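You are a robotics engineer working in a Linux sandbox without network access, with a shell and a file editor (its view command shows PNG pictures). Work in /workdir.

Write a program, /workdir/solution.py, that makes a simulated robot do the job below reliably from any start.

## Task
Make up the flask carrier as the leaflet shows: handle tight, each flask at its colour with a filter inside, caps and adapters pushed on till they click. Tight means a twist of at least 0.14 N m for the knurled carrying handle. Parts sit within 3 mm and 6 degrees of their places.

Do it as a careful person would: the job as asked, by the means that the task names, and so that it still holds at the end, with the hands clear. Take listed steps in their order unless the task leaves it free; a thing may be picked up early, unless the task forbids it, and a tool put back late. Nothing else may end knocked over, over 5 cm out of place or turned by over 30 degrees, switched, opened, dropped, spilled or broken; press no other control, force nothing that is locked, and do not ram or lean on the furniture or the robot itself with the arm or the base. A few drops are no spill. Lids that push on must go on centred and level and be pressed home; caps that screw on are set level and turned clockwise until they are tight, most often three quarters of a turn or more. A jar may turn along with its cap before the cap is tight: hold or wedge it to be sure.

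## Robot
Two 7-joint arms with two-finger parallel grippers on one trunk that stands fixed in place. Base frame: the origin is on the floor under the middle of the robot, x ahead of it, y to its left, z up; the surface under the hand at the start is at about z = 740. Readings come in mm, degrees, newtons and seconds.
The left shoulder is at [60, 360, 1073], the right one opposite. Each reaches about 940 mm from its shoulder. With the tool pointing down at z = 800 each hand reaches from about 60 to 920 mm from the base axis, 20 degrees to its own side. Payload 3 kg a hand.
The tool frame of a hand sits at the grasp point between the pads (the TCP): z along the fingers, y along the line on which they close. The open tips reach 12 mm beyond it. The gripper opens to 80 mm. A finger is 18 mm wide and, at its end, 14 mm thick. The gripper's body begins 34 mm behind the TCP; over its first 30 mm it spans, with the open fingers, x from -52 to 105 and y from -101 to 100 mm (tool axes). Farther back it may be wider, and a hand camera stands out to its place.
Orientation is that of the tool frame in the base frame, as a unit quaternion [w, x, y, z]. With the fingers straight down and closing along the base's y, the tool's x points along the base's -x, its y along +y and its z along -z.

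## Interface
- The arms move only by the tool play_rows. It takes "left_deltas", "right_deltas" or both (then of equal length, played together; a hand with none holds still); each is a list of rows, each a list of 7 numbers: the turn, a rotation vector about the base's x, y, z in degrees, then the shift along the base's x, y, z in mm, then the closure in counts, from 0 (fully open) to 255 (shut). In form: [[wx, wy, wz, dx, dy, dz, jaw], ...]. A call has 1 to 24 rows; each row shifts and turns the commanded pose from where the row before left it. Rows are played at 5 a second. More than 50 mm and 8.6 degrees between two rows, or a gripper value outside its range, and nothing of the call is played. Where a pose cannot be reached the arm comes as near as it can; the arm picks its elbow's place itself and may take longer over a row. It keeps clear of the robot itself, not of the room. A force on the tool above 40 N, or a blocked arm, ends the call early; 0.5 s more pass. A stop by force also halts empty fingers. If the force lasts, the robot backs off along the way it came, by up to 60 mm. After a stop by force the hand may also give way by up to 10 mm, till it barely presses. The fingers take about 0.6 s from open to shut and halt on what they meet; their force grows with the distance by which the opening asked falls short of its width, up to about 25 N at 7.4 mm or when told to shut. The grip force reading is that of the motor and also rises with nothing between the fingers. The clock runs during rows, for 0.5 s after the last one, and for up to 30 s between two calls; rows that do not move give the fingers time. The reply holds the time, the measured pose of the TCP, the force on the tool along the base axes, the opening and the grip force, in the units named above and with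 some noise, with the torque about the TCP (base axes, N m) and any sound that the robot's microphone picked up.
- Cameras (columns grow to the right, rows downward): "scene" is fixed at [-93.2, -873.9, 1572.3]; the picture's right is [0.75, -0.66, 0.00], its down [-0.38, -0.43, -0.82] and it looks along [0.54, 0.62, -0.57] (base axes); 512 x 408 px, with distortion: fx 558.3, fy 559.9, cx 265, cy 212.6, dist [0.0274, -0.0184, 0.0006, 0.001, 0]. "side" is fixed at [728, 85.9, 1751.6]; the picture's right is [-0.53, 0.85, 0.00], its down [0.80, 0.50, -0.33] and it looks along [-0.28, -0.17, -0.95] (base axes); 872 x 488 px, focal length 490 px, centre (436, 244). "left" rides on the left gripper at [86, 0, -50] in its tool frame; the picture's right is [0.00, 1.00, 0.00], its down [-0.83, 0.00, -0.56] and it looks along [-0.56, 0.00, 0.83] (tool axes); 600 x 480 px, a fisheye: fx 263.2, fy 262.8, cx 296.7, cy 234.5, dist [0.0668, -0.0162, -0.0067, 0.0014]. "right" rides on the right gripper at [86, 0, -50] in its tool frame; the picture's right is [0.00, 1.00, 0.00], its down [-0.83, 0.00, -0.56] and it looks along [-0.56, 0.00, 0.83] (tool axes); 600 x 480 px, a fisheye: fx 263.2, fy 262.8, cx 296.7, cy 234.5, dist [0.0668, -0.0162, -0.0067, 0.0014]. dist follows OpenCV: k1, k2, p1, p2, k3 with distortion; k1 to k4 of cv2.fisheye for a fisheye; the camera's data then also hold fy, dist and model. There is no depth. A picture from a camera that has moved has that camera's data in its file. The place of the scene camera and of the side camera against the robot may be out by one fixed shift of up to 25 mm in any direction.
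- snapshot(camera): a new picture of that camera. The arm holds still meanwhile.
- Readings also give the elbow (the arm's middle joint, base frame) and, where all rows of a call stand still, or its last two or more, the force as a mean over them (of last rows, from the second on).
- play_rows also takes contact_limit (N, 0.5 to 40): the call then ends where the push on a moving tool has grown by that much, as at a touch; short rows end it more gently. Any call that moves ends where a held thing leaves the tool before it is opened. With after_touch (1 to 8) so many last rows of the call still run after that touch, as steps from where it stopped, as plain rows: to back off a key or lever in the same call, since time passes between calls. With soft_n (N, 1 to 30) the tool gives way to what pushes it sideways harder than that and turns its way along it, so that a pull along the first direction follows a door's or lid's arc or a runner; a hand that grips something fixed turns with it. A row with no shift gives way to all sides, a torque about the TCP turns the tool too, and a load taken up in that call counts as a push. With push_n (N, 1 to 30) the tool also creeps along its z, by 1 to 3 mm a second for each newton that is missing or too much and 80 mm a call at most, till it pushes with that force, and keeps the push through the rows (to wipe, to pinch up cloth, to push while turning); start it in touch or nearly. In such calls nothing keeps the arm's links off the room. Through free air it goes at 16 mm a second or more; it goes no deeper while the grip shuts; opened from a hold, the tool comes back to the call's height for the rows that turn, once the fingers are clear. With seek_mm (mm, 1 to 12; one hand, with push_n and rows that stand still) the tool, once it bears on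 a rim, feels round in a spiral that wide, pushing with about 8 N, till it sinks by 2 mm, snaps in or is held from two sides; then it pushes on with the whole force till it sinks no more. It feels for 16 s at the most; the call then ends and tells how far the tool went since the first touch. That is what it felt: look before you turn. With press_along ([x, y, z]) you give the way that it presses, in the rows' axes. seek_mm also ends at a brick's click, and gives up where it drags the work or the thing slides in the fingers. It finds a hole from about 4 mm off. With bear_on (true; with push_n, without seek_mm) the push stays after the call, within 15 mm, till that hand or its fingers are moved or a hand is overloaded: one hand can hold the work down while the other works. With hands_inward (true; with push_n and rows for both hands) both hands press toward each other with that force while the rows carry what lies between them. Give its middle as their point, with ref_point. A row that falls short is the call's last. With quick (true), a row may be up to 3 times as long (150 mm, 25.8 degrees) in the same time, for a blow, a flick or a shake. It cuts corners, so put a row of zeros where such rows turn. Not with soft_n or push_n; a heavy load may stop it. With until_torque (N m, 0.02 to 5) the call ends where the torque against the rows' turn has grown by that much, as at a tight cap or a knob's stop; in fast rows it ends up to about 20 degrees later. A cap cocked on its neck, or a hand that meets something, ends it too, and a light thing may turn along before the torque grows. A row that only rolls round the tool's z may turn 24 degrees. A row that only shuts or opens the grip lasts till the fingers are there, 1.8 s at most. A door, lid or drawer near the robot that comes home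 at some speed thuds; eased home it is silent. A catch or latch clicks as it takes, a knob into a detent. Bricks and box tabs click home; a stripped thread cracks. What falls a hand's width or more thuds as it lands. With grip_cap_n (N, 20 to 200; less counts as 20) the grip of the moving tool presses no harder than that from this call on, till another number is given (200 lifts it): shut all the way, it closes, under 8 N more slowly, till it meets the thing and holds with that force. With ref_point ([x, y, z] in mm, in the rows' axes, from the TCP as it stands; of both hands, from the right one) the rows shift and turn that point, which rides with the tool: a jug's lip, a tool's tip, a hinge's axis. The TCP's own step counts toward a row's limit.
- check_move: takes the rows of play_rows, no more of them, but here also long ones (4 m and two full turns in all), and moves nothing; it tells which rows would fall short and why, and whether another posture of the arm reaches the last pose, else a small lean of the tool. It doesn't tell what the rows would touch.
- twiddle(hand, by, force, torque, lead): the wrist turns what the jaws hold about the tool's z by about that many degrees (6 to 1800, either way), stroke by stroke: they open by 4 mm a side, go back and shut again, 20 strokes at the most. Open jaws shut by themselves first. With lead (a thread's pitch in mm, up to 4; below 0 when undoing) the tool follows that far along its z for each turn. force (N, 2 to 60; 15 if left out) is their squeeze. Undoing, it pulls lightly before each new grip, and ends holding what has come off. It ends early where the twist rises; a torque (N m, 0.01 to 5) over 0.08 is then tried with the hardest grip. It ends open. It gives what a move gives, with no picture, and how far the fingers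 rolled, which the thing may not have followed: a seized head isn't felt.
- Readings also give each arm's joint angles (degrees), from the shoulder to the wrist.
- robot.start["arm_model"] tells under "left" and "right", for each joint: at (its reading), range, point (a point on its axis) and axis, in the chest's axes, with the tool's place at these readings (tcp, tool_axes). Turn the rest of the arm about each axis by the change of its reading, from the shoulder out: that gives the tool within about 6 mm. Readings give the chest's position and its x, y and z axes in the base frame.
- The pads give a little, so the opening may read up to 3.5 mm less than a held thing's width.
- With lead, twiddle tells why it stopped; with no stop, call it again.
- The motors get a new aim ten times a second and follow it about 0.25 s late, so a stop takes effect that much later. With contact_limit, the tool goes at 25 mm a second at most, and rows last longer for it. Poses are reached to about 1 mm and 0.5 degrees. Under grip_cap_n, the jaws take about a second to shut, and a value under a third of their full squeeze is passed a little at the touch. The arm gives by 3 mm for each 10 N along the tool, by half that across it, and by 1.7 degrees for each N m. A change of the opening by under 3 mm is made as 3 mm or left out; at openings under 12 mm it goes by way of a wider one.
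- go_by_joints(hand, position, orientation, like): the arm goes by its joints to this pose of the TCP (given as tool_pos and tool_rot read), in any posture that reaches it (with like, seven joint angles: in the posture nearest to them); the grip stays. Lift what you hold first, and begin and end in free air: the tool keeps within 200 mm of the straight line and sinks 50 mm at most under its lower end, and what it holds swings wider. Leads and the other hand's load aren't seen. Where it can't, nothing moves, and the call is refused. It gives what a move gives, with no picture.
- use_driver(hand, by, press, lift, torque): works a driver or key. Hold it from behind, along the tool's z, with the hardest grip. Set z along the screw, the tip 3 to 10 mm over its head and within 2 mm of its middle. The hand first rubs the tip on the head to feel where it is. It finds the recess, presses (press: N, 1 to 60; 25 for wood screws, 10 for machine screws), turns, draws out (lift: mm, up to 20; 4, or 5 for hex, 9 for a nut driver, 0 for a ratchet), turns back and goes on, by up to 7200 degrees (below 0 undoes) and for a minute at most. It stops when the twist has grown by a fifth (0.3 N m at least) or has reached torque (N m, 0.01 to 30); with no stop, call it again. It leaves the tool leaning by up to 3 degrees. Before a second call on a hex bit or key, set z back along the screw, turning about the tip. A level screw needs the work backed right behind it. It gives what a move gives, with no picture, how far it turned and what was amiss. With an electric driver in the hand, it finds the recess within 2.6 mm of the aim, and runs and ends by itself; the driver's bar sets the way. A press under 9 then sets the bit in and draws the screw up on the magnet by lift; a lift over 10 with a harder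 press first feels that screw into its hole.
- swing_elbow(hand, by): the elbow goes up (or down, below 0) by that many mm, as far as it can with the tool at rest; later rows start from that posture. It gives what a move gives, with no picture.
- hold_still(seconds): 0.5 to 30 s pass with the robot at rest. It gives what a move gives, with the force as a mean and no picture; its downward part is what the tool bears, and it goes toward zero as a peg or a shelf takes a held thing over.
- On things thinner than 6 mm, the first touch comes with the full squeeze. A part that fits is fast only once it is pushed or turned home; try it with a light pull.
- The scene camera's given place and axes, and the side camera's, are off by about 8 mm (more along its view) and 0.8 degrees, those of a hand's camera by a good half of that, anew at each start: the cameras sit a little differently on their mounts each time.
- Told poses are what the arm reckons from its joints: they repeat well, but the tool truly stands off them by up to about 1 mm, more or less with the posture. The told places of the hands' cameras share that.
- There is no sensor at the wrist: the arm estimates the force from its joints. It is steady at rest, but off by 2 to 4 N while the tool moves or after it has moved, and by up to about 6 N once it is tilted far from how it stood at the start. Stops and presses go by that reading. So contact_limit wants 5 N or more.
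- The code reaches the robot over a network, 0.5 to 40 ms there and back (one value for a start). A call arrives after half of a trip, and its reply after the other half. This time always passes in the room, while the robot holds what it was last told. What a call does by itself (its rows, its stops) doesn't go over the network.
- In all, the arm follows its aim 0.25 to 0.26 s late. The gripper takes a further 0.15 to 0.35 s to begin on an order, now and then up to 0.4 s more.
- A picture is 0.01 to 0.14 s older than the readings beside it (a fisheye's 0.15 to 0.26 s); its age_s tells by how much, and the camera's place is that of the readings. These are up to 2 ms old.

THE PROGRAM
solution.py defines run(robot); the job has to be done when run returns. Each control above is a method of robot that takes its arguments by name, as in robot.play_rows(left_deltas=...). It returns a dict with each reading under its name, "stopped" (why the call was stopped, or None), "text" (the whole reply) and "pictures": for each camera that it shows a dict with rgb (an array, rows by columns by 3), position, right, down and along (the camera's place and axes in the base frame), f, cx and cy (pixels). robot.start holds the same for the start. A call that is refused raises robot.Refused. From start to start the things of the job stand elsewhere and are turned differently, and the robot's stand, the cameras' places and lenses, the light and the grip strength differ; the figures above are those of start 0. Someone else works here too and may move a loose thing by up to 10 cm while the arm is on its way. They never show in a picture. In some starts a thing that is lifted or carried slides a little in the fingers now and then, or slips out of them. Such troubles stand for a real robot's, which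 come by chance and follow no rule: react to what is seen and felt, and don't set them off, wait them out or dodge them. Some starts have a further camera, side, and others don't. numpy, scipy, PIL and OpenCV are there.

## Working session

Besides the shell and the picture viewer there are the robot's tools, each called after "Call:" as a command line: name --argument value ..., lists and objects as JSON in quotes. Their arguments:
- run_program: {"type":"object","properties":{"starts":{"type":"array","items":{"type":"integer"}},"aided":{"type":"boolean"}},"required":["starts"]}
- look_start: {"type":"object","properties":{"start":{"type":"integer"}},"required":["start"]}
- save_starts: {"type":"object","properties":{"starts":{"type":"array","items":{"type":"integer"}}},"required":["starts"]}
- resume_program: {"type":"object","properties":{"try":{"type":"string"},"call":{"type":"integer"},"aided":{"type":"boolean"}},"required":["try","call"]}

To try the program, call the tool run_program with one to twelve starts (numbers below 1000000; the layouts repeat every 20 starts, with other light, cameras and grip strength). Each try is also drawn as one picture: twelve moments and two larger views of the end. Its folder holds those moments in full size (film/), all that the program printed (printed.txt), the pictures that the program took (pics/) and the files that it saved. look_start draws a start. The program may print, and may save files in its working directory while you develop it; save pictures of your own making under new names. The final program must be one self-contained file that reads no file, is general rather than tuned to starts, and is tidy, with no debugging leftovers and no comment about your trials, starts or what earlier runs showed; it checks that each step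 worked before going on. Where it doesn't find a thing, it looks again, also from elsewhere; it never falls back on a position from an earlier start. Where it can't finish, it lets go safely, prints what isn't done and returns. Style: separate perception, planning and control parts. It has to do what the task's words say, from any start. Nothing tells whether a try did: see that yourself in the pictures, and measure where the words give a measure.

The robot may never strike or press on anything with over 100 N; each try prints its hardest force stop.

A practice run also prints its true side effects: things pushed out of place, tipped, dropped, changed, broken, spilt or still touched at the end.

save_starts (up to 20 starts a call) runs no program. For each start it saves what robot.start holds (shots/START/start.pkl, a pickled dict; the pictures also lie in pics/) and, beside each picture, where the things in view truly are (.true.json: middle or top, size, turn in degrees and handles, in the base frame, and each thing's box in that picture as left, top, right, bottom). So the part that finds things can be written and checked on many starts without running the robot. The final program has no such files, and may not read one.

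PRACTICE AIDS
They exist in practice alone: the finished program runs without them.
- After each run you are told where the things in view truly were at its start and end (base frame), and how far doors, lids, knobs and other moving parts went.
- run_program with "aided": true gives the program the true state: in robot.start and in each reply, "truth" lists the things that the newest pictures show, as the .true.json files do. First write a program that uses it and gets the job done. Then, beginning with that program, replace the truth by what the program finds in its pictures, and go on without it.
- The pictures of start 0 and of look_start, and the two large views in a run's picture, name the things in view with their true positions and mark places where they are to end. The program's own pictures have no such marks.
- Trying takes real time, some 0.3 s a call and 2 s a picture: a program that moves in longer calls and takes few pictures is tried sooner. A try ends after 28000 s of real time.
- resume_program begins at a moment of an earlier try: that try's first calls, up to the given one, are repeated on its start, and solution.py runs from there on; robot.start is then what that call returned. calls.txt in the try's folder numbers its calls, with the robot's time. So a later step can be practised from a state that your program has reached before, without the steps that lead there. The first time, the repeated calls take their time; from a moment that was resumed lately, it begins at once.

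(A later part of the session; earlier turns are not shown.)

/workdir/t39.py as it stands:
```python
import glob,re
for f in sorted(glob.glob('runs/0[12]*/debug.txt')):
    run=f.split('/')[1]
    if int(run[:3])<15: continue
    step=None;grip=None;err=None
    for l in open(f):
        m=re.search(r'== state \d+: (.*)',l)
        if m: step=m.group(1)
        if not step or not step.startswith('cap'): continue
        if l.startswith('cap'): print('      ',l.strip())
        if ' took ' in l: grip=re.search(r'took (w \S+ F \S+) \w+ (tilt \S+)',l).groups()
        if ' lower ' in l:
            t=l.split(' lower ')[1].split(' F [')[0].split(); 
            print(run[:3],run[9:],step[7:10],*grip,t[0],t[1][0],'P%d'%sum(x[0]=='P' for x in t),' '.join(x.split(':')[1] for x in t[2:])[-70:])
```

Call:
run_program --starts '[76,62,78,63]' --aided true

```text
start 76: the program ran to its end; ended at 1370 s after 925 calls; force stops 1, the hardest at 40 N; side effects: none; picture: runs/024_start76/film.png
truly, at the start (base frame, mm): flask carrier middle [581.0, -36.0, 758.0], turned 90.0 degrees; red-taped flask middle [702.0, 242.0, 799.0], turned -90.0 degrees; white filter insert middle [495.0, -269.0, 753.0], turned -90.0 degrees; blue-taped flask middle [636.0, 242.0, 799.0], turned -90.0 degrees; white filter insert middle [495.0, -341.0, 753.0], turned -90.0 degrees; yellow-taped flask middle [702.0, 158.0, 799.0], turned -90.0 degrees; white filter insert middle [564.0, -313.0, 753.0], turned -64.0 degrees; green-taped flask middle [636.0, 158.0, 799.0], turned -90.0 degrees; white filter insert middle [631.0, -391.0, 750.0], turned 92.0 degrees; knurled carrying handle middle [712.0, -305.0, 824.0], turned -90.0 degrees; brown rubber cap middle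 [498.0, 242.0, 769.0], turned -90.0 degrees; angled steel adapter middle [608.0, -222.0, 753.0], turned 105.0 degrees; brown rubber cap middle [479.0, 134.0, 769.0], turned 161.0 degrees; angled steel adapter middle [630.0, -347.0, 790.0], turned -90.0 degrees; brown rubber cap middle [566.0, 242.0, 769.0], turned -90.0 degrees; angled steel adapter middle [711.0, -239.0, 752.0], turned 46.0 degrees
truly, at the end (base frame, mm): flask carrier middle [581.0, -36.0, 758.0], turned 90.0 degrees; red-taped flask middle [582.0, -143.0, 801.0], turned -118.0 degrees; white filter insert middle [583.0, -143.0, 854.0], turned -57.0 degrees; blue-taped flask middle [582.0, -84.0, 801.0], turned -165.0 degrees; white filter insert middle [581.0, 13.0, 854.0], turned -150.0 degrees; yellow-taped flask middle [581.0, 13.0, 801.0], turned -134.0 degrees; white filter insert middle [583.0, -84.0, 854.0], turned -5.0 degrees; green-taped flask middle [580.0, 71.0, 801.0], turned -135.0 degrees; white filter insert middle [580.0, 71.0, 854.0], turned 48.0 degrees; knurled carrying handle middle [581.0, -36.0, 834.0], turned -59.0 degrees; brown rubber cap middle [582.0, -143.0, 863.0], turned -118.0 degrees; angled steel adapter middle [563.0, 13.0, 911.0], turned 90.0 degrees; brown rubber cap middle [582.0, -84.0, 863.0], turned -169.0 degrees; angled steel adapter middle [564.0, -144.0, 911.0], turned 92.0 degrees; brown rubber cap middle [581.0, 13.0, 863.0], turned -150.0 degrees; angled steel adapter middle [563.0, 72.0, 911.0], turned 90.0 degrees
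adapter at blue: it has shifted in the hand
The carrier is made up.

start 62: the program ran to its end; ended at 870 s after 571 calls; force stops 14, the hardest at 105 N; side effects: fl cap0 is still touched; picture: runs/024_start62/film.png
truly, at the start (base frame, mm): flask carrier middle [633.0, -36.0, 758.0], turned 28.0 degrees; red-taped flask middle [755.0, 207.0, 799.0], turned -100.0 degrees; white filter insert middle [545.0, -269.0, 753.0], turned -90.0 degrees; blue-taped flask middle [690.0, 219.0, 799.0], turned -100.0 degrees; white filter insert middle [545.0, -340.0, 753.0], turned -90.0 degrees; yellow-taped flask middle [740.0, 125.0, 799.0], turned -100.0 degrees; white filter insert middle [623.0, -239.0, 753.0], turned 100.0 degrees; green-taped flask middle [675.0, 137.0, 799.0], turned -100.0 degrees; white filter insert middle [622.0, -302.0, 753.0], turned -112.0 degrees; knurled carrying handle middle [762.0, -305.0, 824.0], turned -90.0 degrees; brown rubber cap middle [554.0, 244.0, 769.0], turned -100.0 degrees; angled steel adapter middle [722.0, -223.0, 751.0], turned 95.0 degrees; brown rubber cap middle [517.0, 114.0, 767.0], turned 134.0 degrees; angled steel adapter middle [680.0, -347.0, 790.0], turned -90.0 degrees; brown rubber cap middle [625.0, 283.0, 767.0], turned -97.0 degrees; angled steel adapter middle [807.0, -239.0, 749.0], turned -160.0 degrees
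truly, at the end (base frame, mm): flask carrier middle [652.0, -3.0, 758.0], turned 17.0 degrees; red-taped flask middle [548.0, -34.0, 801.0], turned -115.0 degrees; white filter insert middle [548.0, -33.0, 854.0], turned -83.0 degrees; blue-taped flask middle [606.0, -17.0, 801.0], turned -115.0 degrees; white filter insert middle [606.0, -18.0, 854.0], turned -66.0 degrees; yellow-taped flask middle [698.0, 11.0, 801.0], turned 173.0 degrees; white filter insert middle [755.0, 28.0, 854.0], turned 136.0 degrees; green-taped flask middle [755.0, 28.0, 801.0], turned -117.0 degrees; white filter insert middle [697.0, 11.0, 854.0], turned 43.0 degrees; knurled carrying handle middle [652.0, -3.0, 834.0], turned -74.0 degrees; brown rubber cap middle [392.0, 519.0, 1063.0], turned -76.0 degrees; angled steel adapter middle [722.0, -223.0, 751.0], turned 95.0 degrees; brown rubber cap middle [548.0, -34.0, 863.0], turned 109.0 degrees; angled steel adapter middle [681.0, -347.0, 790.0], turned -90.0 degrees; brown rubber cap middle [625.0, 283.0, 767.0], turned -97.0 degrees; angled steel adapter middle [807.0, -239.0, 749.0], turned -160.0 degrees
stop); the commanded pose is now the measured one
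cap at red: the left arm did not get there: stopped in row 3 (left hand): the force on the tool passed its limit at 54 N (the readings are from after the stop); the commanded pose is now the measured one
cap at red: the left arm did not get there: stopped in row 3 (left hand): the force on the tool passed its limit at 45 N (the readings are from after the stop); the commanded pose is now the measured one
cap at red: the left arm did not get there: stopped in row 3 (left hand): the force on the tool passed its limit at 44 N (the readings are from after the stop); the commanded pose is now the measured one
cap at red: the left arm did not get there: stopped in row 3 (left hand): the force on the tool passed its limit at 42 N (the readings are from after the stop); the commanded pose is now the measured one
cap at red: the left arm did not get there: stopped in row 3 (left hand): the force on the tool passed its limit at 43 N (the readings are from after the stop); the commanded pose is now the measured one
cap at red: the left arm did not get there: stopped in row 3 (left hand): the force on the tool passed its limit at 50 N (the readings are from after the stop); the commanded pose is now the measured one
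cap at red: the left arm did not get there: stopped in row 3 (left hand): the force on the tool passed its limit at 56 N (the readings are from after the stop); the commanded pose is now the measured one
cap at red: the left arm did not get there: stopped in row 3 (left hand): the force on the tool passed its limit at 44 N (the readings are from after the stop); the commanded pose is now the measured one
cap at red: the left arm did not get there: stopped in row 3 (left hand): the force on the tool passed its limit at 44 N (the readings are from after the stop); the commanded pose is now the measured one
cap at red: the left arm did not get there: stopped in row 3 (left hand): the force on the tool passed its limit at 44 N (the readings are from after the stop); the commanded pose is now the measured one
Stopping: the cap at red could not be put in place
While taking the left hand clear: the left arm did not get there: stopped in row 3 (left hand): the force on the tool passed its limit at 41 N (the readings are from after the stop); the commanded pose is now the measured one
Not done: cap at red, cap at blue, cap at yellow, cap at green, adapter at red, adapter at blue, adapter at yellow, adapter at green

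start 78: the program ran to its end; ended at 1273 s after 901 calls; force stops 1, the hardest at 40 N; side effects: none; picture: runs/024_start78/film.png
truly, at the start (base frame, mm): flask carrier middle [582.0, -5.0, 758.0], turned 111.0 degrees; red-taped flask middle [795.0, 263.0, 793.0], turned 104.0 degrees; white filter insert middle [495.0, -219.0, 753.0], turned -90.0 degrees; blue-taped flask middle [636.0, 292.0, 799.0], turned -90.0 degrees; white filter insert middle [495.0, -291.0, 753.0], turned -90.0 degrees; yellow-taped flask middle [702.0, 208.0, 799.0], turned -90.0 degrees; white filter insert middle [508.0, -339.0, 751.0], turned -174.0 degrees; green-taped flask middle [636.0, 208.0, 799.0], turned -90.0 degrees; white filter insert middle [632.0, -365.0, 747.0], turned -168.0 degrees; knurled carrying handle middle [712.0, -255.0, 824.0], turned -90.0 degrees; brown rubber cap middle [498.0, 292.0, 769.0], turned -90.0 degrees; angled steel adapter middle [630.0, -213.0, 790.0], turned -90.0 degrees; brown rubber cap middle [467.0, 215.0, 769.0], turned -72.0 degrees; angled steel adapter middle [630.0, -297.0, 790.0], turned -90.0 degrees; brown rubber cap middle [566.0, 292.0, 769.0], turned -90.0 degrees; angled steel adapter middle [692.0, -213.0, 790.0], turned -90.0 degrees
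truly, at the end (base frame, mm): flask carrier middle [582.0, -5.0, 758.0], turned 110.0 degrees; red-taped flask middle [619.0, -106.0, 801.0], turned 95.0 degrees; white filter insert middle [620.0, -106.0, 854.0], turned -40.0 degrees; blue-taped flask middle [599.0, -49.0, 801.0], turned -129.0 degrees; white filter insert middle [599.0, -49.0, 854.0], turned 22.0 degrees; yellow-taped flask middle [566.0, 41.0, 801.0], turned -134.0 degrees; white filter insert middle [566.0, 40.0, 854.0], turned -135.0 degrees; green-taped flask middle [545.0, 97.0, 801.0], turned -115.0 degrees; white filter insert middle [545.0, 97.0, 854.0], turned -177.0 degrees; knurled carrying handle middle [582.0, -5.0, 834.0], turned -69.0 degrees; brown rubber cap middle [566.0, 41.0, 863.0], turned -111.0 degrees; angled steel adapter middle [528.0, 91.0, 911.0], turned 109.0 degrees; brown rubber cap middle [619.0, -106.0, 863.0], turned -96.0 degrees; angled steel adapter middle [603.0, -113.0, 911.0], turned 112.0 degrees; brown rubber cap middle [545.0, 97.0, 863.0], turned -115.0 degrees; angled steel adapter middle [549.0, 34.0, 911.0], turned 110.0 degrees
cap at blue: the fingers shut to 0 mm
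cap at yellow: it has shifted in the hand
cap at yellow: it is not fast yet
The carrier is made up.

start 63: the program ran to its end; ended at 1552 s after 928 calls; force stops 0; side effects: fl cap0 on the floor; picture: runs/024_start63/film.png
truly, at the start (base frame, mm): flask carrier middle [554.0, -20.0, 758.0], turned 57.0 degrees; red-taped flask middle [743.0, 303.0, 793.0], turned -77.0 degrees; white filter insert middle [454.0, -226.0, 753.0], turned -87.0 degrees; blue-taped flask middle [586.0, 292.0, 799.0], turned -90.0 degrees; white filter insert middle [458.0, -297.0, 753.0], turned -87.0 degrees; yellow-taped flask middle [652.0, 208.0, 799.0], turned -90.0 degrees; white filter insert middle [514.0, -222.0, 753.0], turned -87.0 degrees; green-taped flask middle [586.0, 208.0, 799.0], turned -90.0 degrees; white filter insert middle [534.0, -277.0, 753.0], turned 20.0 degrees; knurled carrying handle middle [673.0, -249.0, 824.0], turned -87.0 degrees; brown rubber cap middle [448.0, 292.0, 769.0], turned -90.0 degrees; angled steel adapter middle [589.0, -212.0, 790.0], turned -87.0 degrees; brown rubber cap middle [419.0, 226.0, 769.0], turned -89.0 degrees; angled steel adapter middle [597.0, -348.0, 749.0], turned -118.0 degrees; brown rubber cap middle [520.0, 343.0, 767.0], turned -75.0 degrees; angled steel adapter middle [651.0, -208.0, 790.0], turned -87.0 degrees
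truly, at the end (base frame, mm): flask carrier middle [554.0, -20.0, 758.0], turned 57.0 degrees; red-taped flask middle [496.0, -111.0, 801.0], turned -156.0 degrees; white filter insert middle [496.0, -110.0, 854.0], turned -76.0 degrees; blue-taped flask middle [529.0, -61.0, 801.0], turned -78.0 degrees; white filter insert middle [529.0, -61.0, 854.0], turned -92.0 degrees; yellow-taped flask middle [580.0, 20.0, 801.0], turned 177.0 degrees; white filter insert middle [612.0, 71.0, 854.0], turned -44.0 degrees; green-taped flask middle [612.0, 70.0, 801.0], turned -168.0 degrees; white filter insert middle [579.0, 20.0, 854.0], turned -138.0 degrees; knurled carrying handle middle [554.0, -20.0, 834.0], turned -63.0 degrees; brown rubber cap middle [495.0, -627.0, 24.0], turned -147.0 degrees; angled steel adapter middle [589.0, -212.0, 790.0], turned -87.0 degrees; brown rubber cap middle [496.0, -111.0, 863.0], turned -122.0 degrees; angled steel adapter middle [597.0, -348.0, 749.0], turned -120.0 degrees; brown rubber cap middle [580.0, 20.0, 863.0], turned 177.0 degrees; angled steel adapter middle [651.0, -208.0, 790.0], turned -87.0 degrees
cap at yellow: it has shifted in the hand
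cap at yellow: it met nothing
cap at yellow: the part slipped out of the hand
cap at green: it was not found
cap at green: it was not found
Stopping: the cap at green could not be put in place
Not done: cap at green, adapter at red, adapter at blue, adapter at yellow, adapter at green
```

```bash
cd /workdir; grep -v "carrier True" runs/024_start62/debug.txt | sed -n "/state.*cap at red/,\$p" | cut -c1-260 | head -42; echo; echo =====63; grep -v "carrier True" runs/024_start63/debug.txt | sed -n "/state.*cap at yellow/,\$p" | cut -c1-260 | head -50
```

```text
   #407 t648 == state 10: cap at red
   #407 t648 choose 0.3s right tilt 0 pt [ 0.  0. 40.] depth 0.0 open 41.0 yaw 48 lean 10 cost 0.6
   #414 t657 confirm True q 0.36 at [516.6 113.8 766.5] tilt 10.0 | err [-0.4 -0.2 -0.5] true tilt 11
   #422 t667 took w 16.0 F 32.7 right tilt 0 pt [ 0.  0. 40.] depth 0.0 open 41.0 yaw 49 lean 10 cost 0.5
   #426 t672    in hand: true [-0.7 -0.1 17.5] tilt 0 believed [ 0.  -0.  17.4] w 16.0
   #426 t672 held q 0.40 moved [-0.  -0.3  0.1] at [537.5 -86.5 929. ] tilt 0.3 | err [-0.5 -0.5  0. ] true tilt 0
   #426 t672 support red flask q 0.58 at [536.7 -86.7 800.7] tilt 0.1 | err [-0.3 -0.7 -0.3] true tilt 0
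   #429 t676    in hand: true [-1.2 -0.2 29.7] tilt 1 believed [ 0.  -0.3 17.5] w 19.6
   #429 t676 held q 0.43 moved [ 0.3  0.  11.8] at [536.8 -86.9 884.4] tilt 0.9 | err [-1.2 -0.9  0.4] true tilt 1
   #429 t676 support red flask q 0.52 at [536.9 -85.9 800.7] tilt 0.1 | err [-0.1  0.1 -0.3] true tilt 0
cap at red: it has shifted in the hand
   #430 t678 == state 11: cap at red
cap at red: the part slipped out of the hand
   #431 t680 == state 12: cap at red
   #434 t683    NEW POS brown rubber cap [534. -80. 875.] yaw 116.0 tilt 19
   #440 t690 discover cap 3/4 10s
   #449 t708 discover cap 3/4 13s
   #458 t730 discover cap 3/4 8s
   #458 t730 choose 31.8s left tilt 0 pt [ 0.  0. 40.] depth 0.0 open 41.0 yaw -15 lean 1 cost 0.8
   #463 t745 confirm True q 0.42 at [554.8 244.  768.1] tilt 0.8 | err [-0.2 -0.  -0.9] true tilt 0
   #471 t755 took w 15.7 F 32.7 left tilt 0 pt [ 0.  0. 40.] depth 0.0 open 41.0 yaw -15 lean 1 cost 0.8
   #475 t761    in hand: true [ 0.1  0.4 17. ] tilt 1 believed [-0.  -0.1 17.4] w 15.7
   #475 t761 held q 0.37 moved [-0.3 -0.1 -0.1] at [536.  -85.7 928.7] tilt 0.5 | err [ 0.  -0.7 -0.3] true tilt 1
   #475 t761 support red flask q 0.28 at [536.8 -88.  800.7] tilt 0.1 | err [-0.2 -2.  -0.3] true tilt 0
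   #477 t763 [play_rows] stopped=stopped in row 3 (left hand): the force on the tool passed its limit at 48 N (the readings are from after the stop); the commanded pose is now the mea heard=None
cap at red: the left arm did not get there: stopped in row 3 (left hand): the force on the tool passed its limit at 48 N (the readings are from after the stop); the commanded pose is now the measured one
   #478 t764 == state 13: cap at red
   #486 t777    in hand: true [ 2.8 -0.4 16.3] tilt 54 believed [-0.3 -0.2 17.3] w 15.7
   #486 t777    NEW POS brown rubber cap [536. -82. 869.] yaw 125.0 tilt 12
   #487 t777    in hand: true [ 2.8 -0.4 16.3] tilt 54 believed [-0.3 -0.2 17.3] w 15.7
   #487 t777 held q 0.53 moved [ 3.5  0.5 -1. ] at [ 568.3    5.7 1030.2] tilt 54.1 | err [-0.7 -0.3  0.2] true tilt 54
   #489 t779    in hand: true [ 2.8 -0.4 16.3] tilt 54 believed [ 3.1  0.3 16.2] w 15.7
   #490 t779    in hand: true [ 2.8 -0.4 16.3] tilt 54 believed [ 3.1  0.3 16.2] w 15.7
   #490 t779 held q 0.46 moved [-0.  -0.  -0.1] at [ 568.3    5.7 1030.2] tilt 54.3 | err [-0.7 -0.3  0.2] true tilt 54
   #490 t779 show right tilt 90 pt [ 0.  0. 12.] depth 0 open 61.0 yaw 107 lean 43 cost 2.5
   #496 t790    in hand: true [ 3.7  0.3 16.5] tilt 1 believed [ 3.2  0.3 16.2] w 15.7
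   #496 t790 held q 0.44 moved [-0.1 -0.2 -0.1] at [537.4 -88.6 929.4] tilt 0.6 | err [ 0.4 -0.6  0.4] true tilt 1
   #496 t790 support red flask q 0.31 at [537.  -87.5 800.7] tilt 0.1 | err [-0.  -1.5 -0.3] true tilt 0
   #497 t791 [play_rows] stopped=None heard=snap
   #498 t792 [play_rows] stopped=stopped in row 4 (left hand): the force on the tool passed its limit at 42 N (the readings are from after the stop); the commanded pose is now the mea heard=None
cap at red: the left arm did not get there: stopped in row 4 (left hand): the force on the tool passed its limit at 42 N (the readings are from after the stop); the commanded pose is now the measured one
   #499 t794 == state 14: cap at red

=====63
   #486 t748 == state 11: cap at yellow
   #486 t748 choose 0.1s left tilt 0 pt [ 0.  0. 40.] depth 0.0 open 41.0 yaw -15 lean 0 cost 1.9
   #490 t756 confirm True q 0.52 at [448.6 291.  768.4] tilt 0.5 | err [ 0.6 -1.  -0.6] true tilt 0
   #495 t763 took w 17.5 F 39.2 left tilt 0 pt [ 0.  0. 40.] depth 0.0 open 41.0 yaw -15 lean 0 cost 1.8
   #499 t770    in hand: true [ 1.1 -0.5 17.3] tilt 0 believed [-0.  -0.1 17.4] w 17.5
   #499 t770 held q 0.49 moved [ 0.2 -0.3  0.2] at [579.9  20.1 928.7] tilt 0.3 | err [-0.1 -0.9 -0.3] true tilt 0
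   #499 t770 support yellow flask q 0.52 at [578.9  19.5 800.9] tilt 0.2 | err [-1.1 -1.5 -0.1] true tilt 0
   #502 t772    in hand: true [ 0.9 -0.7 31. ] tilt 2 believed [ 0.2 -0.3 17.6] w 21.3
   #502 t772 held q 0.51 moved [ 0.6 -0.3 12.7] at [579.   19.9 883.7] tilt 0.3 | err [ 0.  -0.1  0.7] true tilt 2
   #502 t772 support yellow flask q 0.55 at [578.9  19.6 800.9] tilt 0.2 | err [-1.1 -1.4 -0.1] true tilt 0
cap at yellow: it has shifted in the hand
   #503 t774 == state 12: cap at yellow
   #510 t784    in hand: true [ 0.5 -0.8 31.4] tilt 47 believed [ 0.7 -0.6 30.3] w 17.1
   #511 t784    in hand: true [ 0.5 -0.8 31.4] tilt 47 believed [ 0.7 -0.6 30.3] w 17.1
   #511 t784 held q 0.50 moved [0.2 0.1 0.2] at [ 506.5    5.7 1027.3] tilt 48.4 | err [0.5 0.7 0.3] true tilt 47
   #513 t785    in hand: true [ 0.5 -0.7 31.3] tilt 47 believed [ 0.9 -0.7 30.5] w 17.1
   #514 t785    in hand: true [ 0.5 -0.7 31.3] tilt 47 believed [ 0.9 -0.7 30.5] w 17.1
   #514 t785 held q 0.47 moved [-0.1  0.   0. ] at [ 506.5    5.5 1027.4] tilt 48.5 | err [0.5 0.5 0.4] true tilt 47
   #514 t785 show right tilt 90 pt [ 0.  0. 12.] depth 0 open 61.0 yaw 40 lean 49 cost 1.5
   #520 t794    in hand: true [ 1.  -0.1 31.8] tilt 1 believed [ 0.7 -0.6 30.5] w 17.1
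   #520 t794 held q 0.47 moved [ 0.2  0.2 -0. ] at [578.7  20.  929.3] tilt 0.3 | err [-0.3 -0.   1.3] true tilt 1
   #520 t794 support yellow flask q 0.51 at [579.   19.3 800.9] tilt 0.2 | err [-1.  -1.7 -0.1] true tilt 0
   #523 t797    NEW POS brown rubber cap [230. -99. 186.] yaw -19.0 tilt 71
   #523 t797 held q 0.06 moved [-2.2  0.5  1.9] at [578.9  16.3 893.9] tilt 2.0
   #523 t797 support yellow flask q 0.55 at [579.9  19.5 800.9] tilt 0.2 | err [-0.1 -1.5 -0.1] true tilt 0
   #524 t798 [play_rows] stopped=None heard=thud, thud
   #543 t819 lower -4.9 False 921.3:-1 919.6:-1 917.6:0 915.6:1 913.5:1 911.3:1 908.2:-1 904.0:-1 900.7:-1 897.3:0 895.9:0 894.7:1 893.5:0 892.4:0 891.3:0 890.1:1 F [1.8 2.9 0.7]
cap at yellow: it met nothing
   #544 t821 == state 13: cap at yellow
cap at yellow: the part slipped out of the hand
   #545 t822 == state 14: cap at yellow
   #548 t829    NEW POS brown rubber cap [ 495. -627.   24.] yaw -147.0 tilt 90
   #554 t836 discover cap 1/2 10s
   #563 t856 discover cap 1/2 5s
   #572 t871 discover cap 1/2 8s
   #572 t871 choose 24.0s left tilt 0 pt [ 0.  0. 40.] depth 0.0 open 41.0 yaw 0 lean 10 cost 2.0
   #578 t886 confirm True q 0.44 at [520.4 343.1 766.3] tilt 9.4 | err [ 0.4 -0.9 -0.7] true tilt 10
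   #586 t896 took w 17.5 F 39.0 left tilt 0 pt [ 0.  0. 40.] depth 0.0 open 41.0 yaw 0 lean 9 cost 1.9
   #590 t903    in hand: true [ 0.6 -0.6 17.7] tilt 0 believed [ 0.  -0.1 17.4] w 17.5
   #590 t903 held q 0.53 moved [ 0.  -0.3  0.2] at [579.   20.4 929.2] tilt 0.5 | err [ 0.  -0.6  0.2] true tilt 0
   #590 t903 support yellow flask q 0.48 at [579.4  19.5 800.9] tilt 0.3 | err [-0.6 -1.5 -0.1] true tilt 0
   #592 t905    in hand: true [ 0.2  0.2 18.1] tilt 1 believed [ 0.  -0.4 17.5] w 21.7
   #592 t905 held q 0.53 moved [-0.   0.  -0.1] at [579.4  19.  895.6] tilt 0.0 | err [-0.6  0.   0.6] true tilt 1
   #592 t905 support yellow flask q 0.50 at [579.4  19.7 800.9] tilt 0.3 | err [-0.6 -1.3 -0.1] true tilt 0
   #610 t925 [play_rows] stopped=None heard=snap
   #614 t929 lower 1.1 True 906.1:-0 903.9:-0 902.3:-0 900.2:-0 898.0:-1 896.3:-1 893.1:1 889.3:-1 885.7:-1 882.5:0 882.4:2 882.3:5 882.1:8 881.2:8* 881.2:10 881.1:11 881.2:14 881.3:8 F [0.5 2.6 8.1]
   #618 t934    NEW POS brown rubber cap [580.  20. 863.] yaw 177.0 tilt 0
   #618 t934 seated cap True q 0.53 dz 0.0  at [578.8  19.5 862.7] tilt 0.1 | err [-1.2 -0.5 -0.3] true tilt 0
   #618 t934 == state 15: cap at green
   #627 t947 discover cap 0/1 6s
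```

```bash
cd /workdir && echo =====78; grep -v "carrier True" runs/024_start78/debug.txt | sed -n "/state.*cap at blue/,/state.*cap at green/p" | cut -c1-260 | head -70; python3 t39.py | tail -22 | cut -c1-170
```

```text
=====78
   #437 t661 == state 10: cap at blue
   #437 t661 choose 0.2s right tilt 12 pt [ 0.  0. 42.] depth 0.0 open 41.0 yaw 45 lean 12 cost 3.1
   #443 t675 confirm True q 0.55 at [566.5 208.4 767.8] tilt 0.7
cap at blue: the fingers shut to 0 mm
   #453 t688 == state 11: cap at blue
   #465 t707 discover cap 3/3 1s
   #465 t707 choose 1.6s right tilt 0 pt [ 0.  0. 40.] depth 0.0 open 41.0 yaw 60 lean 0 cost 2.6
   #471 t718 confirm True q 0.57 at [513.3 208.5 768.6] tilt 0.2
   #479 t728 took w 19.2 F 44.1 right tilt 0 pt [ 0.  0. 40.] depth 0.0 open 41.0 yaw 60 lean 0 cost 2.5
   #483 t734 held q 0.39 moved [-0.   0.1  0.1] at [598.1 -48.9 929.2] tilt 0.4
   #483 t734 support blue flask q 0.49 at [599.  -48.2 800.8] tilt 0.1 | err [ 0.   0.8 -0.2] true tilt 0
   #485 t736 held q 0.43 moved [-0.1 -0.1  0. ] at [599.8 -48.2 896.4] tilt 0.2
   #485 t736 support blue flask q 0.51 at [598.9 -48.1 800.8] tilt 0.1 | err [-0.1  0.9 -0.2] true tilt 0
   #506 t759 [play_rows] stopped=None heard=snap
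   #508 t762 lower 1.1 True 905.8:-1 903.6:-1 902.3:-0 900.9:1 900.0:6 897.6:6 895.4:5 894.1:4 893.2:7 893.0:9 890.4:8 888.3:4 884.6:2 882.4:1 882.2:4 882.2:6 882.1:8 881.9:10 881.3:11* 881.2:14 881.3:6 F [ 2.3 -0.2  6. ]
   #512 t766 seated cap True q 0.49 dz 0.0  at [599.4 -48.5 862.7] tilt 0.2
   #512 t766 == state 12: cap at yellow
   #512 t766 choose 0.1s left tilt 0 pt [ 0.  0. 40.] depth 0.0 open 41.0 yaw -15 lean 0 cost 1.3
   #517 t776 confirm True q 0.50 at [497.8 291.6 768.3] tilt 0.3 | err [-0.2 -0.4 -0.7] true tilt 0
   #525 t785 [play_rows] stopped=stopped in row 1 (left hand): the force on the tool passed its limit at 40 N (the readings are from after the stop); the commanded pose is now the mea heard=None
   #526 t786 took w 17.5 F 43.7 left tilt 0 pt [ 0.  0. 40.] depth 0.0 open 41.0 yaw -15 lean 0 cost 1.2
   #530 t793    in hand: true [ 0.   0.5 17.5] tilt 1 believed [-0.  -0.1 17.4] w 17.5
   #530 t793 held q 0.46 moved [ 0.2 -0.1  0.3] at [566.4  40.8 928.9] tilt 0.5 | err [-0.6 -0.2 -0.1] true tilt 1
   #530 t793 support yellow flask q 0.44 at [564.8  39.7 800.9] tilt 0.0 | err [-0.2 -0.3 -0.1] true tilt 0
   #533 t797    in hand: true [-2.3  0.7 30.5] tilt 5 believed [ 0.2 -0.1 17.6] w 21.4
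   #533 t797 held q 0.51 moved [-1.1  0.5 11.8] at [566.   38.9 884.1] tilt 1.6 | err [-1.   0.9  1.1] true tilt 5
   #533 t797 support yellow flask q 0.44 at [565.9  40.3 800.9] tilt 0.1 | err [ 0.9 -0.7 -0.1] true tilt 0
cap at yellow: it has shifted in the hand
   #534 t798 == state 13: cap at yellow
   #541 t808    in hand: true [-2.2  0.6 30.8] tilt 54 believed [-0.9  0.4 29.4] w 17.3
   #542 t808    in hand: true [-2.2  0.6 30.8] tilt 54 believed [-0.9  0.4 29.4] w 17.3
   #542 t808 held q 0.46 moved [0.5 0.  0.2] at [ 550.5    8.  1026. ] tilt 55.3 | err [-0.5  2.   0. ] true tilt 54
   #544 t810    in hand: true [-2.1  0.5 30.8] tilt 54 believed [-0.6  0.4 29.6] w 17.3
   #545 t810    in hand: true [-2.1  0.5 30.8] tilt 54 believed [-0.6  0.4 29.6] w 17.3
   #545 t810 held q 0.47 moved [0.1 0.  0. ] at [ 550.5    8.  1026. ] tilt 55.1 | err [-0.5  2.  -0. ] true tilt 54
   #545 t810 show right tilt 90 pt [ 0.  0. 12.] depth 0 open 61.0 yaw 56 lean 59 cost 1.5
   #551 t819    in hand: true [-1.4 -0.1 30.8] tilt 1 believed [-0.4  0.3 29.6] w 17.3
   #551 t819 held q 0.47 moved [0.1 0.  0.1] at [565.4  41.1 929.1] tilt 0.2 | err [-0.6  1.1  1.1] true tilt 1
   #551 t819 support yellow flask q 0.48 at [565.8  40.5 800.9] tilt 0.1 | err [ 0.8 -0.5 -0.1] true tilt 0
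   #554 t822    in hand: true [-3.7  5.  48.6] tilt 20 believed [-0.3  0.3 29.7] w 20.4
   #554 t822 held q 0.28 moved [5.1 0.7 2.4] at [563.5  44.1 893.3] tilt 8.7 | err [-9.5  3.1 16.3] true tilt 20
   #554 t822 support yellow flask q 0.41 at [565.8  40.5 800.9] tilt 0.1 | err [ 0.8 -0.5 -0.1] true tilt 0
   #581 t859 lower 15.7 False 918.7:2 916.5:2 914.6:2 912.5:3 912.1:4 911.6:8 911.3:9 910.8:11 P910.5:10 910.1:12 P910.0:12 P910.2:12 P910.2:12 P909.9:11 P909.8:11 P909.5:11 909.2:13 909.0:15 908.7:16 908.6:18 908.3:20 908.0:22 908.4:12 F [ 0.2 -0.6 12. ]
   #585 t864    NEW POS brown rubber cap [571.  42. 872.] yaw -110.0 tilt 16
   #585 t864 seated cap True q 0.57 dz 10.5  at [570.4  42.3 872.3] tilt 15.2 | err [-0.6  0.3  0.3] true tilt 16
   #591 t870 seated cap True q 0.57 dz 10.1  at [570.5  42.3 871.8] tilt 15.8 | err [-0.5  0.3 -0.2] true tilt 16
cap at yellow: it is not fast yet
   #591 t870 == state 14: cap at yellow
   #594 t878 seated cap True q 0.44 dz 10.2  at [570.7  42.1 871.9] tilt 15.9 | err [-0.3  0.1 -0.1] true tilt 16
   #602 t887 took w 23.3 F 44.4 left tilt 0 pt [ 0.  0. 40.] depth 0.0 open 41.0 yaw -59 lean 16 cost 0.4
   #613 t900 [play_rows] stopped=None heard=snap
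   #618 t905 lower -0.1 True 886.6:5 882.2:2 881.2:1 880.9:4 880.9:6 880.8:8 880.8:10 879.8:13* 879.8:15 879.7:16 879.7:19 879.7:20 879.8:14 F [-0.8 -1.4 14.1]
   #622 t910    NEW POS brown rubber cap [565.  40. 863.] yaw -111.0 tilt 0
   #622 t910 seated cap True q 0.47 dz 0.0  at [565.2  40.2 862.7] tilt 0.2 | err [ 0.2  0.2 -0.3] true tilt 0
   #622 t910 == state 15: cap at green
       cap at red: the left arm did not get there: stopped in row 3 (left hand): the force on the tool passed its limit at 44 N (the readings are from after the stop); th
024 63 red w 19.6 F 39.2 tilt 0 -0.0 T P0 1 1 1 1 4 5 4 8 11 7 3 2 5 7 11 13 14* 15 9
024 63 blu w 19.2 F 39.3 tilt 0 -0.4 T P0 -1 0 0 2 4 5 4 2 8 7 6 2 -1 -1 0 2 4 8 10 11* 13 5
       cap at yellow: it has shifted in the hand
024 63 yel w 17.5 F 39.2 tilt 0 -4.9 F P0 -1 -1 0 1 1 1 -1 -1 -1 0 0 1 0 0 0 1
       cap at yellow: it met nothing
       cap at yellow: the part slipped out of the hand
024 63 yel w 17.5 F 39.0 tilt 0 1.1 T P0 -0 -0 -0 -0 -1 -1 1 -1 -1 0 2 5 8 8* 10 11 14 8
       cap at green: it was not found
       cap at green: it was not found
024 76 red w 17.7 F 23.8 tilt 0 0.1 T P0 1 1 1 1 2 1 1 1 1 1 1 3 5 8 9 11 11* 13 16 10
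024 76 blu w 19.8 F 24.1 tilt 0 -0.9 T P0 3 0 0 2 3 2 3 1 2 1 1 4 7 8 10 11* 14 17 8
024 76 yel w 17.7 F 24.6 tilt 0 -0.6 T P0 1 1 0 1 1 1 1 0 -0 -0 -0 2 5 6 8 10 10* 13 15 8
024 76 gre w 21.4 F 24.2 tilt 0 0.4 T P0 -1 -1 -1 -1 -1 -1 -1 -0 -1 -1 1 4 6 7 10 11 12* 16 7
024 78 red w 19.7 F 43.9 tilt 0 0.1 T P0 1 2 2 3 6 8 7 7 7 11 9 8 2 2 2 4 6 8 9 12 14 14* 16 11
       cap at blue: the fingers shut to 0 mm
024 78 blu w 19.2 F 44.1 tilt 0 1.1 T P0 -1 -1 -0 1 6 6 5 4 7 9 8 4 2 1 4 6 8 10 11* 14 6
       cap at yellow: it has shifted in the hand
024 78 yel w 17.5 F 43.7 tilt 0 15.7 F P7 2 2 2 3 4 8 9 11 10 12 12 12 12 11 11 11 13 15 16 18 20 22 12
       cap at yellow: it is not fast yet
024 78 yel w 23.3 F 44.4 tilt 0 -0.1 T P0 5 2 1 4 6 8 10 13* 15 16 19 20 14
024 78 gre w 17.3 F 44.0 tilt 0 -0.2 T P0 1 2 3 2 5 1 2 8 2 2 2 2 4 6 8 11 11* 14 17 8
```

```bash
cd /workdir && grep -v "carrier \(True\|False\)\|support" runs/022_start48/debug.txt | sed -n "/state.*cap at yellow/,/state.*cap at green/p" | cut -c1-190 | head -90; echo ====; grep -v "carrier True" runs/022_start56/debug.txt | sed -n "/state.*cap at red/,/state.*cap at blue/p" | cut -c1-190 | head -24
```

```text
   #537 t825 == state 12: cap at yellow
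   #537 t825 choose 0.1s left tilt 0 pt [ 0.  0. 40.] depth 0.0 open 41.0 yaw 0 lean 0 cost 2.1
   #541 t831 confirm True q 0.43 at [616.4 342.1 768.2] tilt 0.5 | err [ 0.4  0.1 -0.8] true tilt 0
   #549 t840 took w 21.7 F 4.5 left tilt 0 pt [ 0.  0. 40.] depth 0.0 open 41.0 yaw 0 lean 0 cost 2.1
   #553 t847    in hand: true [ 0.1 -0.  17.2] tilt 0 believed [ 0.  -0.1 17.4] w 21.7
   #553 t847 held q 0.41 moved [-0.5  0.2 -0.3] at [689.6 -25.4 930.2] tilt 0.8 | err [ 0.6 -0.4  0.2] true tilt 0
   #555 t849    in hand: true [ 0.1 -0.  16.8] tilt 1 believed [-0.5  0.1 17. ] w 23.8
   #555 t849 held q 0.39 moved [-0.2  0.  -0.1] at [690.7 -24.4 895.8] tilt 0.2 | err [ 0.7 -0.4 -0.2] true tilt 1
   #559 t853    in hand: true [ 0.1 -0.  17.1] tilt 7 believed [-0.8  0.1 17. ] w 23.8
cap at yellow: the carrier was not where it had been
   #559 t853 == state 13: cap at yellow
   #565 t866    in hand: true [ 0.4  0.3 16.5] tilt 45 believed [-0.8  0.1 17. ] w 23.8
   #566 t866    in hand: true [ 0.4  0.3 16.5] tilt 45 believed [-0.8  0.1 17. ] w 23.8
   #566 t866 held q 0.47 moved [-0.4  0.1 -1. ] at [ 500.9    7.5 1017.3] tilt 44.3 | err [ 0.9  0.5 -0.7] true tilt 45
   #568 t868    in hand: true [ 0.3  0.3 16.4] tilt 45 believed [-0.7 -0.3 16.6] w 23.8
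   #569 t868    in hand: true [ 0.3  0.3 16.4] tilt 45 believed [-0.7 -0.3 16.6] w 23.8
   #569 t868 held q 0.51 moved [-0.1  0.1 -0.6] at [ 500.8    8.  1017.7] tilt 44.5 | err [ 0.8  1.  -0.3] true tilt 45
   #569 t868 show right tilt 90 pt [ 0.  0. 12.] depth 0 open 61.0 yaw 90 lean 45 cost 2.5
   #575 t879    in hand: true [ 0.5  0.6 17.2] tilt 1 believed [-0.8 -0.1 15.9] w 23.8
   #575 t879 held q 0.44 moved [0.3 0.1 0.4] at [690.4 -24.1 928.9] tilt 0.3 | err [ 0.4 -1.1  0.9] true tilt 1
   #577 t881    in hand: true [ 0.1  0.3 17.1] tilt 1 believed [-0.5  0.  16.3] w 23.8
   #577 t881 held q 0.34 moved [-0.2  0.   0.1] at [689.5 -23.7 895.6] tilt 0.3 | err [ 0.5 -0.7  0.6] true tilt 1
   #581 t884    in hand: true [ 0.1  0.2 17. ] tilt 7 believed [-0.7  0.1 16.4] w 23.8
cap at yellow: the carrier was not where it had been
   #581 t884 == state 14: cap at yellow
   #587 t898    in hand: true [ 0.4  0.2 16.8] tilt 45 believed [-0.7  0.1 16.4] w 23.8
   #588 t898    in hand: true [ 0.4  0.2 16.8] tilt 45 believed [-0.7  0.1 16.4] w 23.8
   #588 t898 held q 0.56 moved [-0.2 -0.  -0.2] at [ 500.6    8.5 1017.9] tilt 44.4 | err [ 0.6  1.5 -0.1] true tilt 45
   #590 t899    in hand: true [ 0.5  0.2 16.8] tilt 45 believed [-0.8  0.1 15.7] w 23.8
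   #591 t899    in hand: true [ 0.5  0.2 16.8] tilt 45 believed [-0.8  0.1 15.7] w 23.8
   #591 t899 held q 0.56 moved [-0.1 -0.1 -0.1] at [ 500.6    8.6 1018. ] tilt 44.5 | err [0.6 1.6 0. ] true tilt 45
   #591 t899 show right tilt 90 pt [ 0.  0. 12.] depth 0 open 61.0 yaw 90 lean 46 cost 2.7
   #597 t910    in hand: true [ 0.1 -0.4 16.7] tilt 1 believed [-0.8  0.  15.7] w 23.8
   #597 t910 held q 0.51 moved [-0.4 -0.   2. ] at [689.2 -25.6 927. ] tilt 0.9 | err [ 1.2 -0.6 -1. ] true tilt 1
   #599 t912    in hand: true [ 0.1 -0.1 17.4] tilt 0 believed [-1.2 -0.  17.7] w 23.8
   #599 t912 held q 0.33 moved [-0.2  0.1 -0.1] at [689.3 -23.9 895.8] tilt 0.2 | err [ 1.3 -0.9 -0.2] true tilt 0
   #603 t916    in hand: true [ 0.5  0.1 16.7] tilt 7 believed [-1.4  0.1 17.6] w 23.8
cap at yellow: the carrier was not where it had been
   #603 t916 == state 15: cap at yellow
   #608 t930 set_down True 0.1s at [695.7 132.1 762.7] tilt 0.0
   #608 t930 == state 16: cap at yellow
   #608 t930 choose 1.4s left tilt 0 pt [ 0.  0. 40.] depth 0.0 open 41.0 yaw -15 lean 0 cost 2.1
   #611 t935    NEW POS brown rubber cap [694. 132. 763.] yaw -90.0 tilt 0
   #611 t935 confirm True q 0.42 at [616.3 258.1 768.2] tilt 0.4
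   #619 t945 took w 21.3 F 3.2 left tilt 0 pt [ 0.  0. 40.] depth 0.0 open 41.0 yaw -15 lean 0 cost 2.1
   #623 t951 held q 0.44 moved [-0.2  0.  -0.4] at [689.6 -24.  929.2] tilt 0.3
   #625 t953 held q 0.35 moved [ 0.   0.2 -0.1] at [689.8 -24.4 896.3] tilt 0.2
cap at yellow: the carrier was not where it had been
   #629 t957 == state 17: cap at yellow
   #636 t971 held q 0.46 moved [-0.1 -0.5 -0.3] at [ 505.1    5.2 1016.7] tilt 48.5
   #639 t973 held q 0.44 moved [ 0.3  0.  -0.4] at [ 505.4    5.5 1016.8] tilt 48.1
   #639 t973 show right tilt 90 pt [ 0.  0. 12.] depth 0 open 61.0 yaw 41 lean 49 cost 2.5
   #645 t983 held q 0.45 moved [0.2 0.2 0.1] at [690.6 -24.2 929.8] tilt 0.3
   #647 t984 held q 0.32 moved [0.  0.1 0. ] at [690.1 -24.2 895.8] tilt 0.1
cap at yellow: the carrier was not where it had been
   #651 t988 == state 18: cap at yellow
   #658 t1001 held q 0.45 moved [-0.1 -0.2 -0.2] at [ 505.7    5.3 1018.5] tilt 48.5
   #661 t1003 held q 0.48 moved [0.1 0.  0.1] at [ 505.7    5.3 1018.4] tilt 48.4
   #661 t1003 show right tilt 90 pt [ 0.  0. 12.] depth 0 open 61.0 yaw 41 lean 48 cost 2.7
   #667 t1012 held q 0.50 moved [ 0.   0.2 -0.1] at [689.3 -24.  929. ] tilt 0.5
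   #669 t1014 held q 0.33 moved [ 0.1  0.2 -0. ] at [689.9 -24.7 895.5] tilt 0.3
cap at yellow: the carrier was not where it had been
   #673 t1018 == state 19: cap at yellow
   #678 t1031 set_down True 0.1s at [556.  -48.8 762.7] tilt 0.0
   #678 t1031 == state 20: cap at yellow
   #678 t1031 choose 1.9s right tilt 0 pt [ 0.  0. 40.] depth 0.0 open 41.0 yaw 30 lean 0 cost 1.6
   #683 t1045 confirm True q 0.47 at [555.  -48.3 762.6] tilt 0.6
   #691 t1055 took w 21.0 F 4.7 right tilt 0 pt [ 0.  0. 40.] depth 0.0 open 41.0 yaw 30 lean 1 cost 1.6
   #694 t1061 [play_rows] stopped=stopped in row 17 (right hand): the held thing left the tool; the commanded pose is now the measured one heard=None
cap at yellow: the right arm did not get there: stopped in row 17 (right hand): the held thing left the tool; the commanded pose is now the measured one
   #695 t1062 == state 21: cap at yellow
   #702 t1071 held q 0.52 moved [0.7 0.  0.1] at [ 500.2   -6.6 1018.2] tilt 45.6
   #705 t1073 held q 0.53 moved [ 0.3 -0.  -0. ] at [ 500.1   -6.4 1018.5] tilt 45.8
   #705 t1073 show left tilt 90 pt [ 0.  0. 12.] depth 0 open 61.0 yaw -90 lean 44 cost 2.4
   #708 t1078 [play_rows] stopped=stopped in row 15 (right hand): the held thing left the tool; the commanded pose is now the measured one heard=None
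cap at yellow: the left arm did not get there: stopped in row 15 (right hand): the held thing left the tool; the commanded pose is now the measured one
   #708 t1078 == state 22: cap at yellow
   #715 t1089 held q 0.43 moved [-0.6  0.2 -0.1] at [ 501.6   -9.  1016.2] tilt 57.8
   #718 t1091 held q 0.49 moved [-0.3  0.2  0. ] at [ 501.6   -8.7 1016.5] tilt 58.3
   #718 t1091 show left tilt 90 pt [ 0.  0. 12.] depth 0 open 61.0 yaw -88 lean 57 cost 2.4
   #723 t1098 [play_rows] stopped=stopped in row 4 (right hand): the held thing left the tool; the commanded pose is now the measured one heard=None
cap at yellow: the right arm did not get there: stopped in row 4 (right hand): the held thing left the tool; the commanded pose is now the measured one
   #724 t1099 == state 23: cap at yellow
   #726 t1101 [play_rows] stopped=stopped in row 4 (right hand): the held thing left the tool; the commanded pose is now the measured one heard=None
cap at yellow: the right arm did not get there: stopped in row 4 (right hand): the held thing left the tool; the commanded pose is now the measured one
   #727 t1102 == state 24: cap at yellow
   #732 t1109 set_down True 0.1s at [556.1 -48.1 762.7] tilt 0.0
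   #732 t1109 == state 25: cap at yellow
   #732 t1109 choose 2.1s right tilt 0 pt [ 0.  0. 40.] depth 0.0 open 41.0 yaw 30 lean 0 cost 1.6
   #735 t1114 confirm True q 0.47 at [555.4 -48.1 762.6] tilt 0.5
====
   #415 t654 == state 10: cap at red
   #415 t654 choose 0.6s left tilt 0 pt [ 0.  0. 40.] depth 0.0 open 41.0 yaw -15 lean 0 cost 1.0
   #420 t664 confirm True q 0.50 at [497.9 241.4 768. ] tilt 0.3 | err [-0.1 -0.6 -1. ] true tilt 0
   #428 t673 took w 21.4 F 3.0 left tilt 0 pt [ 0.  0. 40.] depth 0.0 open 41.0 yaw -15 lean 0 cost 1.0
   #429 t675 [play_rows] stopped=stopped in row 6 (left hand): the held thing left the tool; the commanded pose is now the measured one heard=None
cap at red: the left arm did not get there: stopped in row 6 (left hand): the held thing left the tool; the commanded pose is now the measured one
   #430 t676 == state 11: cap at red
   #433 t681 held q 0.06 moved [-10.    0.2   6. ] at [ 591.9 -149.6  923.7] tilt 31.5
   #433 t681 support red flask q 0.42 at [ 583.  -144.9  800.8] tilt 0.3 | err [-0.  -0.9 -0.2] true tilt 0
   #435 t685 held q 0.15 moved [ 2.5  0.3 12.3] at [ 590.7 -140.7  887.4] tilt 8.3
   #435 t685 support red flask q 0.00 at [ 583.  -144.8  800.8] tilt 0.3 | err [ 0.  -0.8 -0.2] true tilt 0
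   #453 t706 lower -5.2 False 920.8:1 918.7:-0 916.4:-1 914.7:1 912.6:1 910.7:0 907.2:0 903.6:1 900.3:-1 897.2:2 895.6:2 894.1:1 893.2:-0 892.2:0 890.9:0 889.7:-0 F [ 0.6 -0.7 -0.5]
   #456 t709 seated cap False q 0.08 dz 0.0  at [ 583.2 -144.6  862.7] tilt 0.0
   #462 t714 seated cap False q 0.05 dz 0.0  at [ 583.2 -144.6  862.7] tilt 0.0
cap at red: it is not in its place
   #462 t714 == state 12: cap at red
   #473 t730 discover cap 3/4 6s
   #482 t746 discover cap 3/4 5s
   #491 t760 discover cap 3/4 6s
   #491 t760 choose 18.5s left tilt 0 pt [ 0.  0. 40.] depth 0.0 open 41.0 yaw -30 lean 0 cost 1.0
   #496 t775 confirm True q 0.50 at [479.4 133.  767.5] tilt 0.2 | err [ 0.4 -1.  -1.5] true tilt 0
   #504 t785 [play_rows] stopped=stopped in row 3 (left hand): the held thing left the tool; the commanded pose is now the measured one heard=None
   #505 t786 took w 21.8 F 2.9 left tilt 0 pt [ 0.  0. 40.] depth 0.0 open 41.0 yaw -30 lean 0 cost 1.0
   #509 t792    in hand: true [ 0.6  0.6 15.7] tilt 0 believed [-0.  -0.  17.3] w 21.8
```

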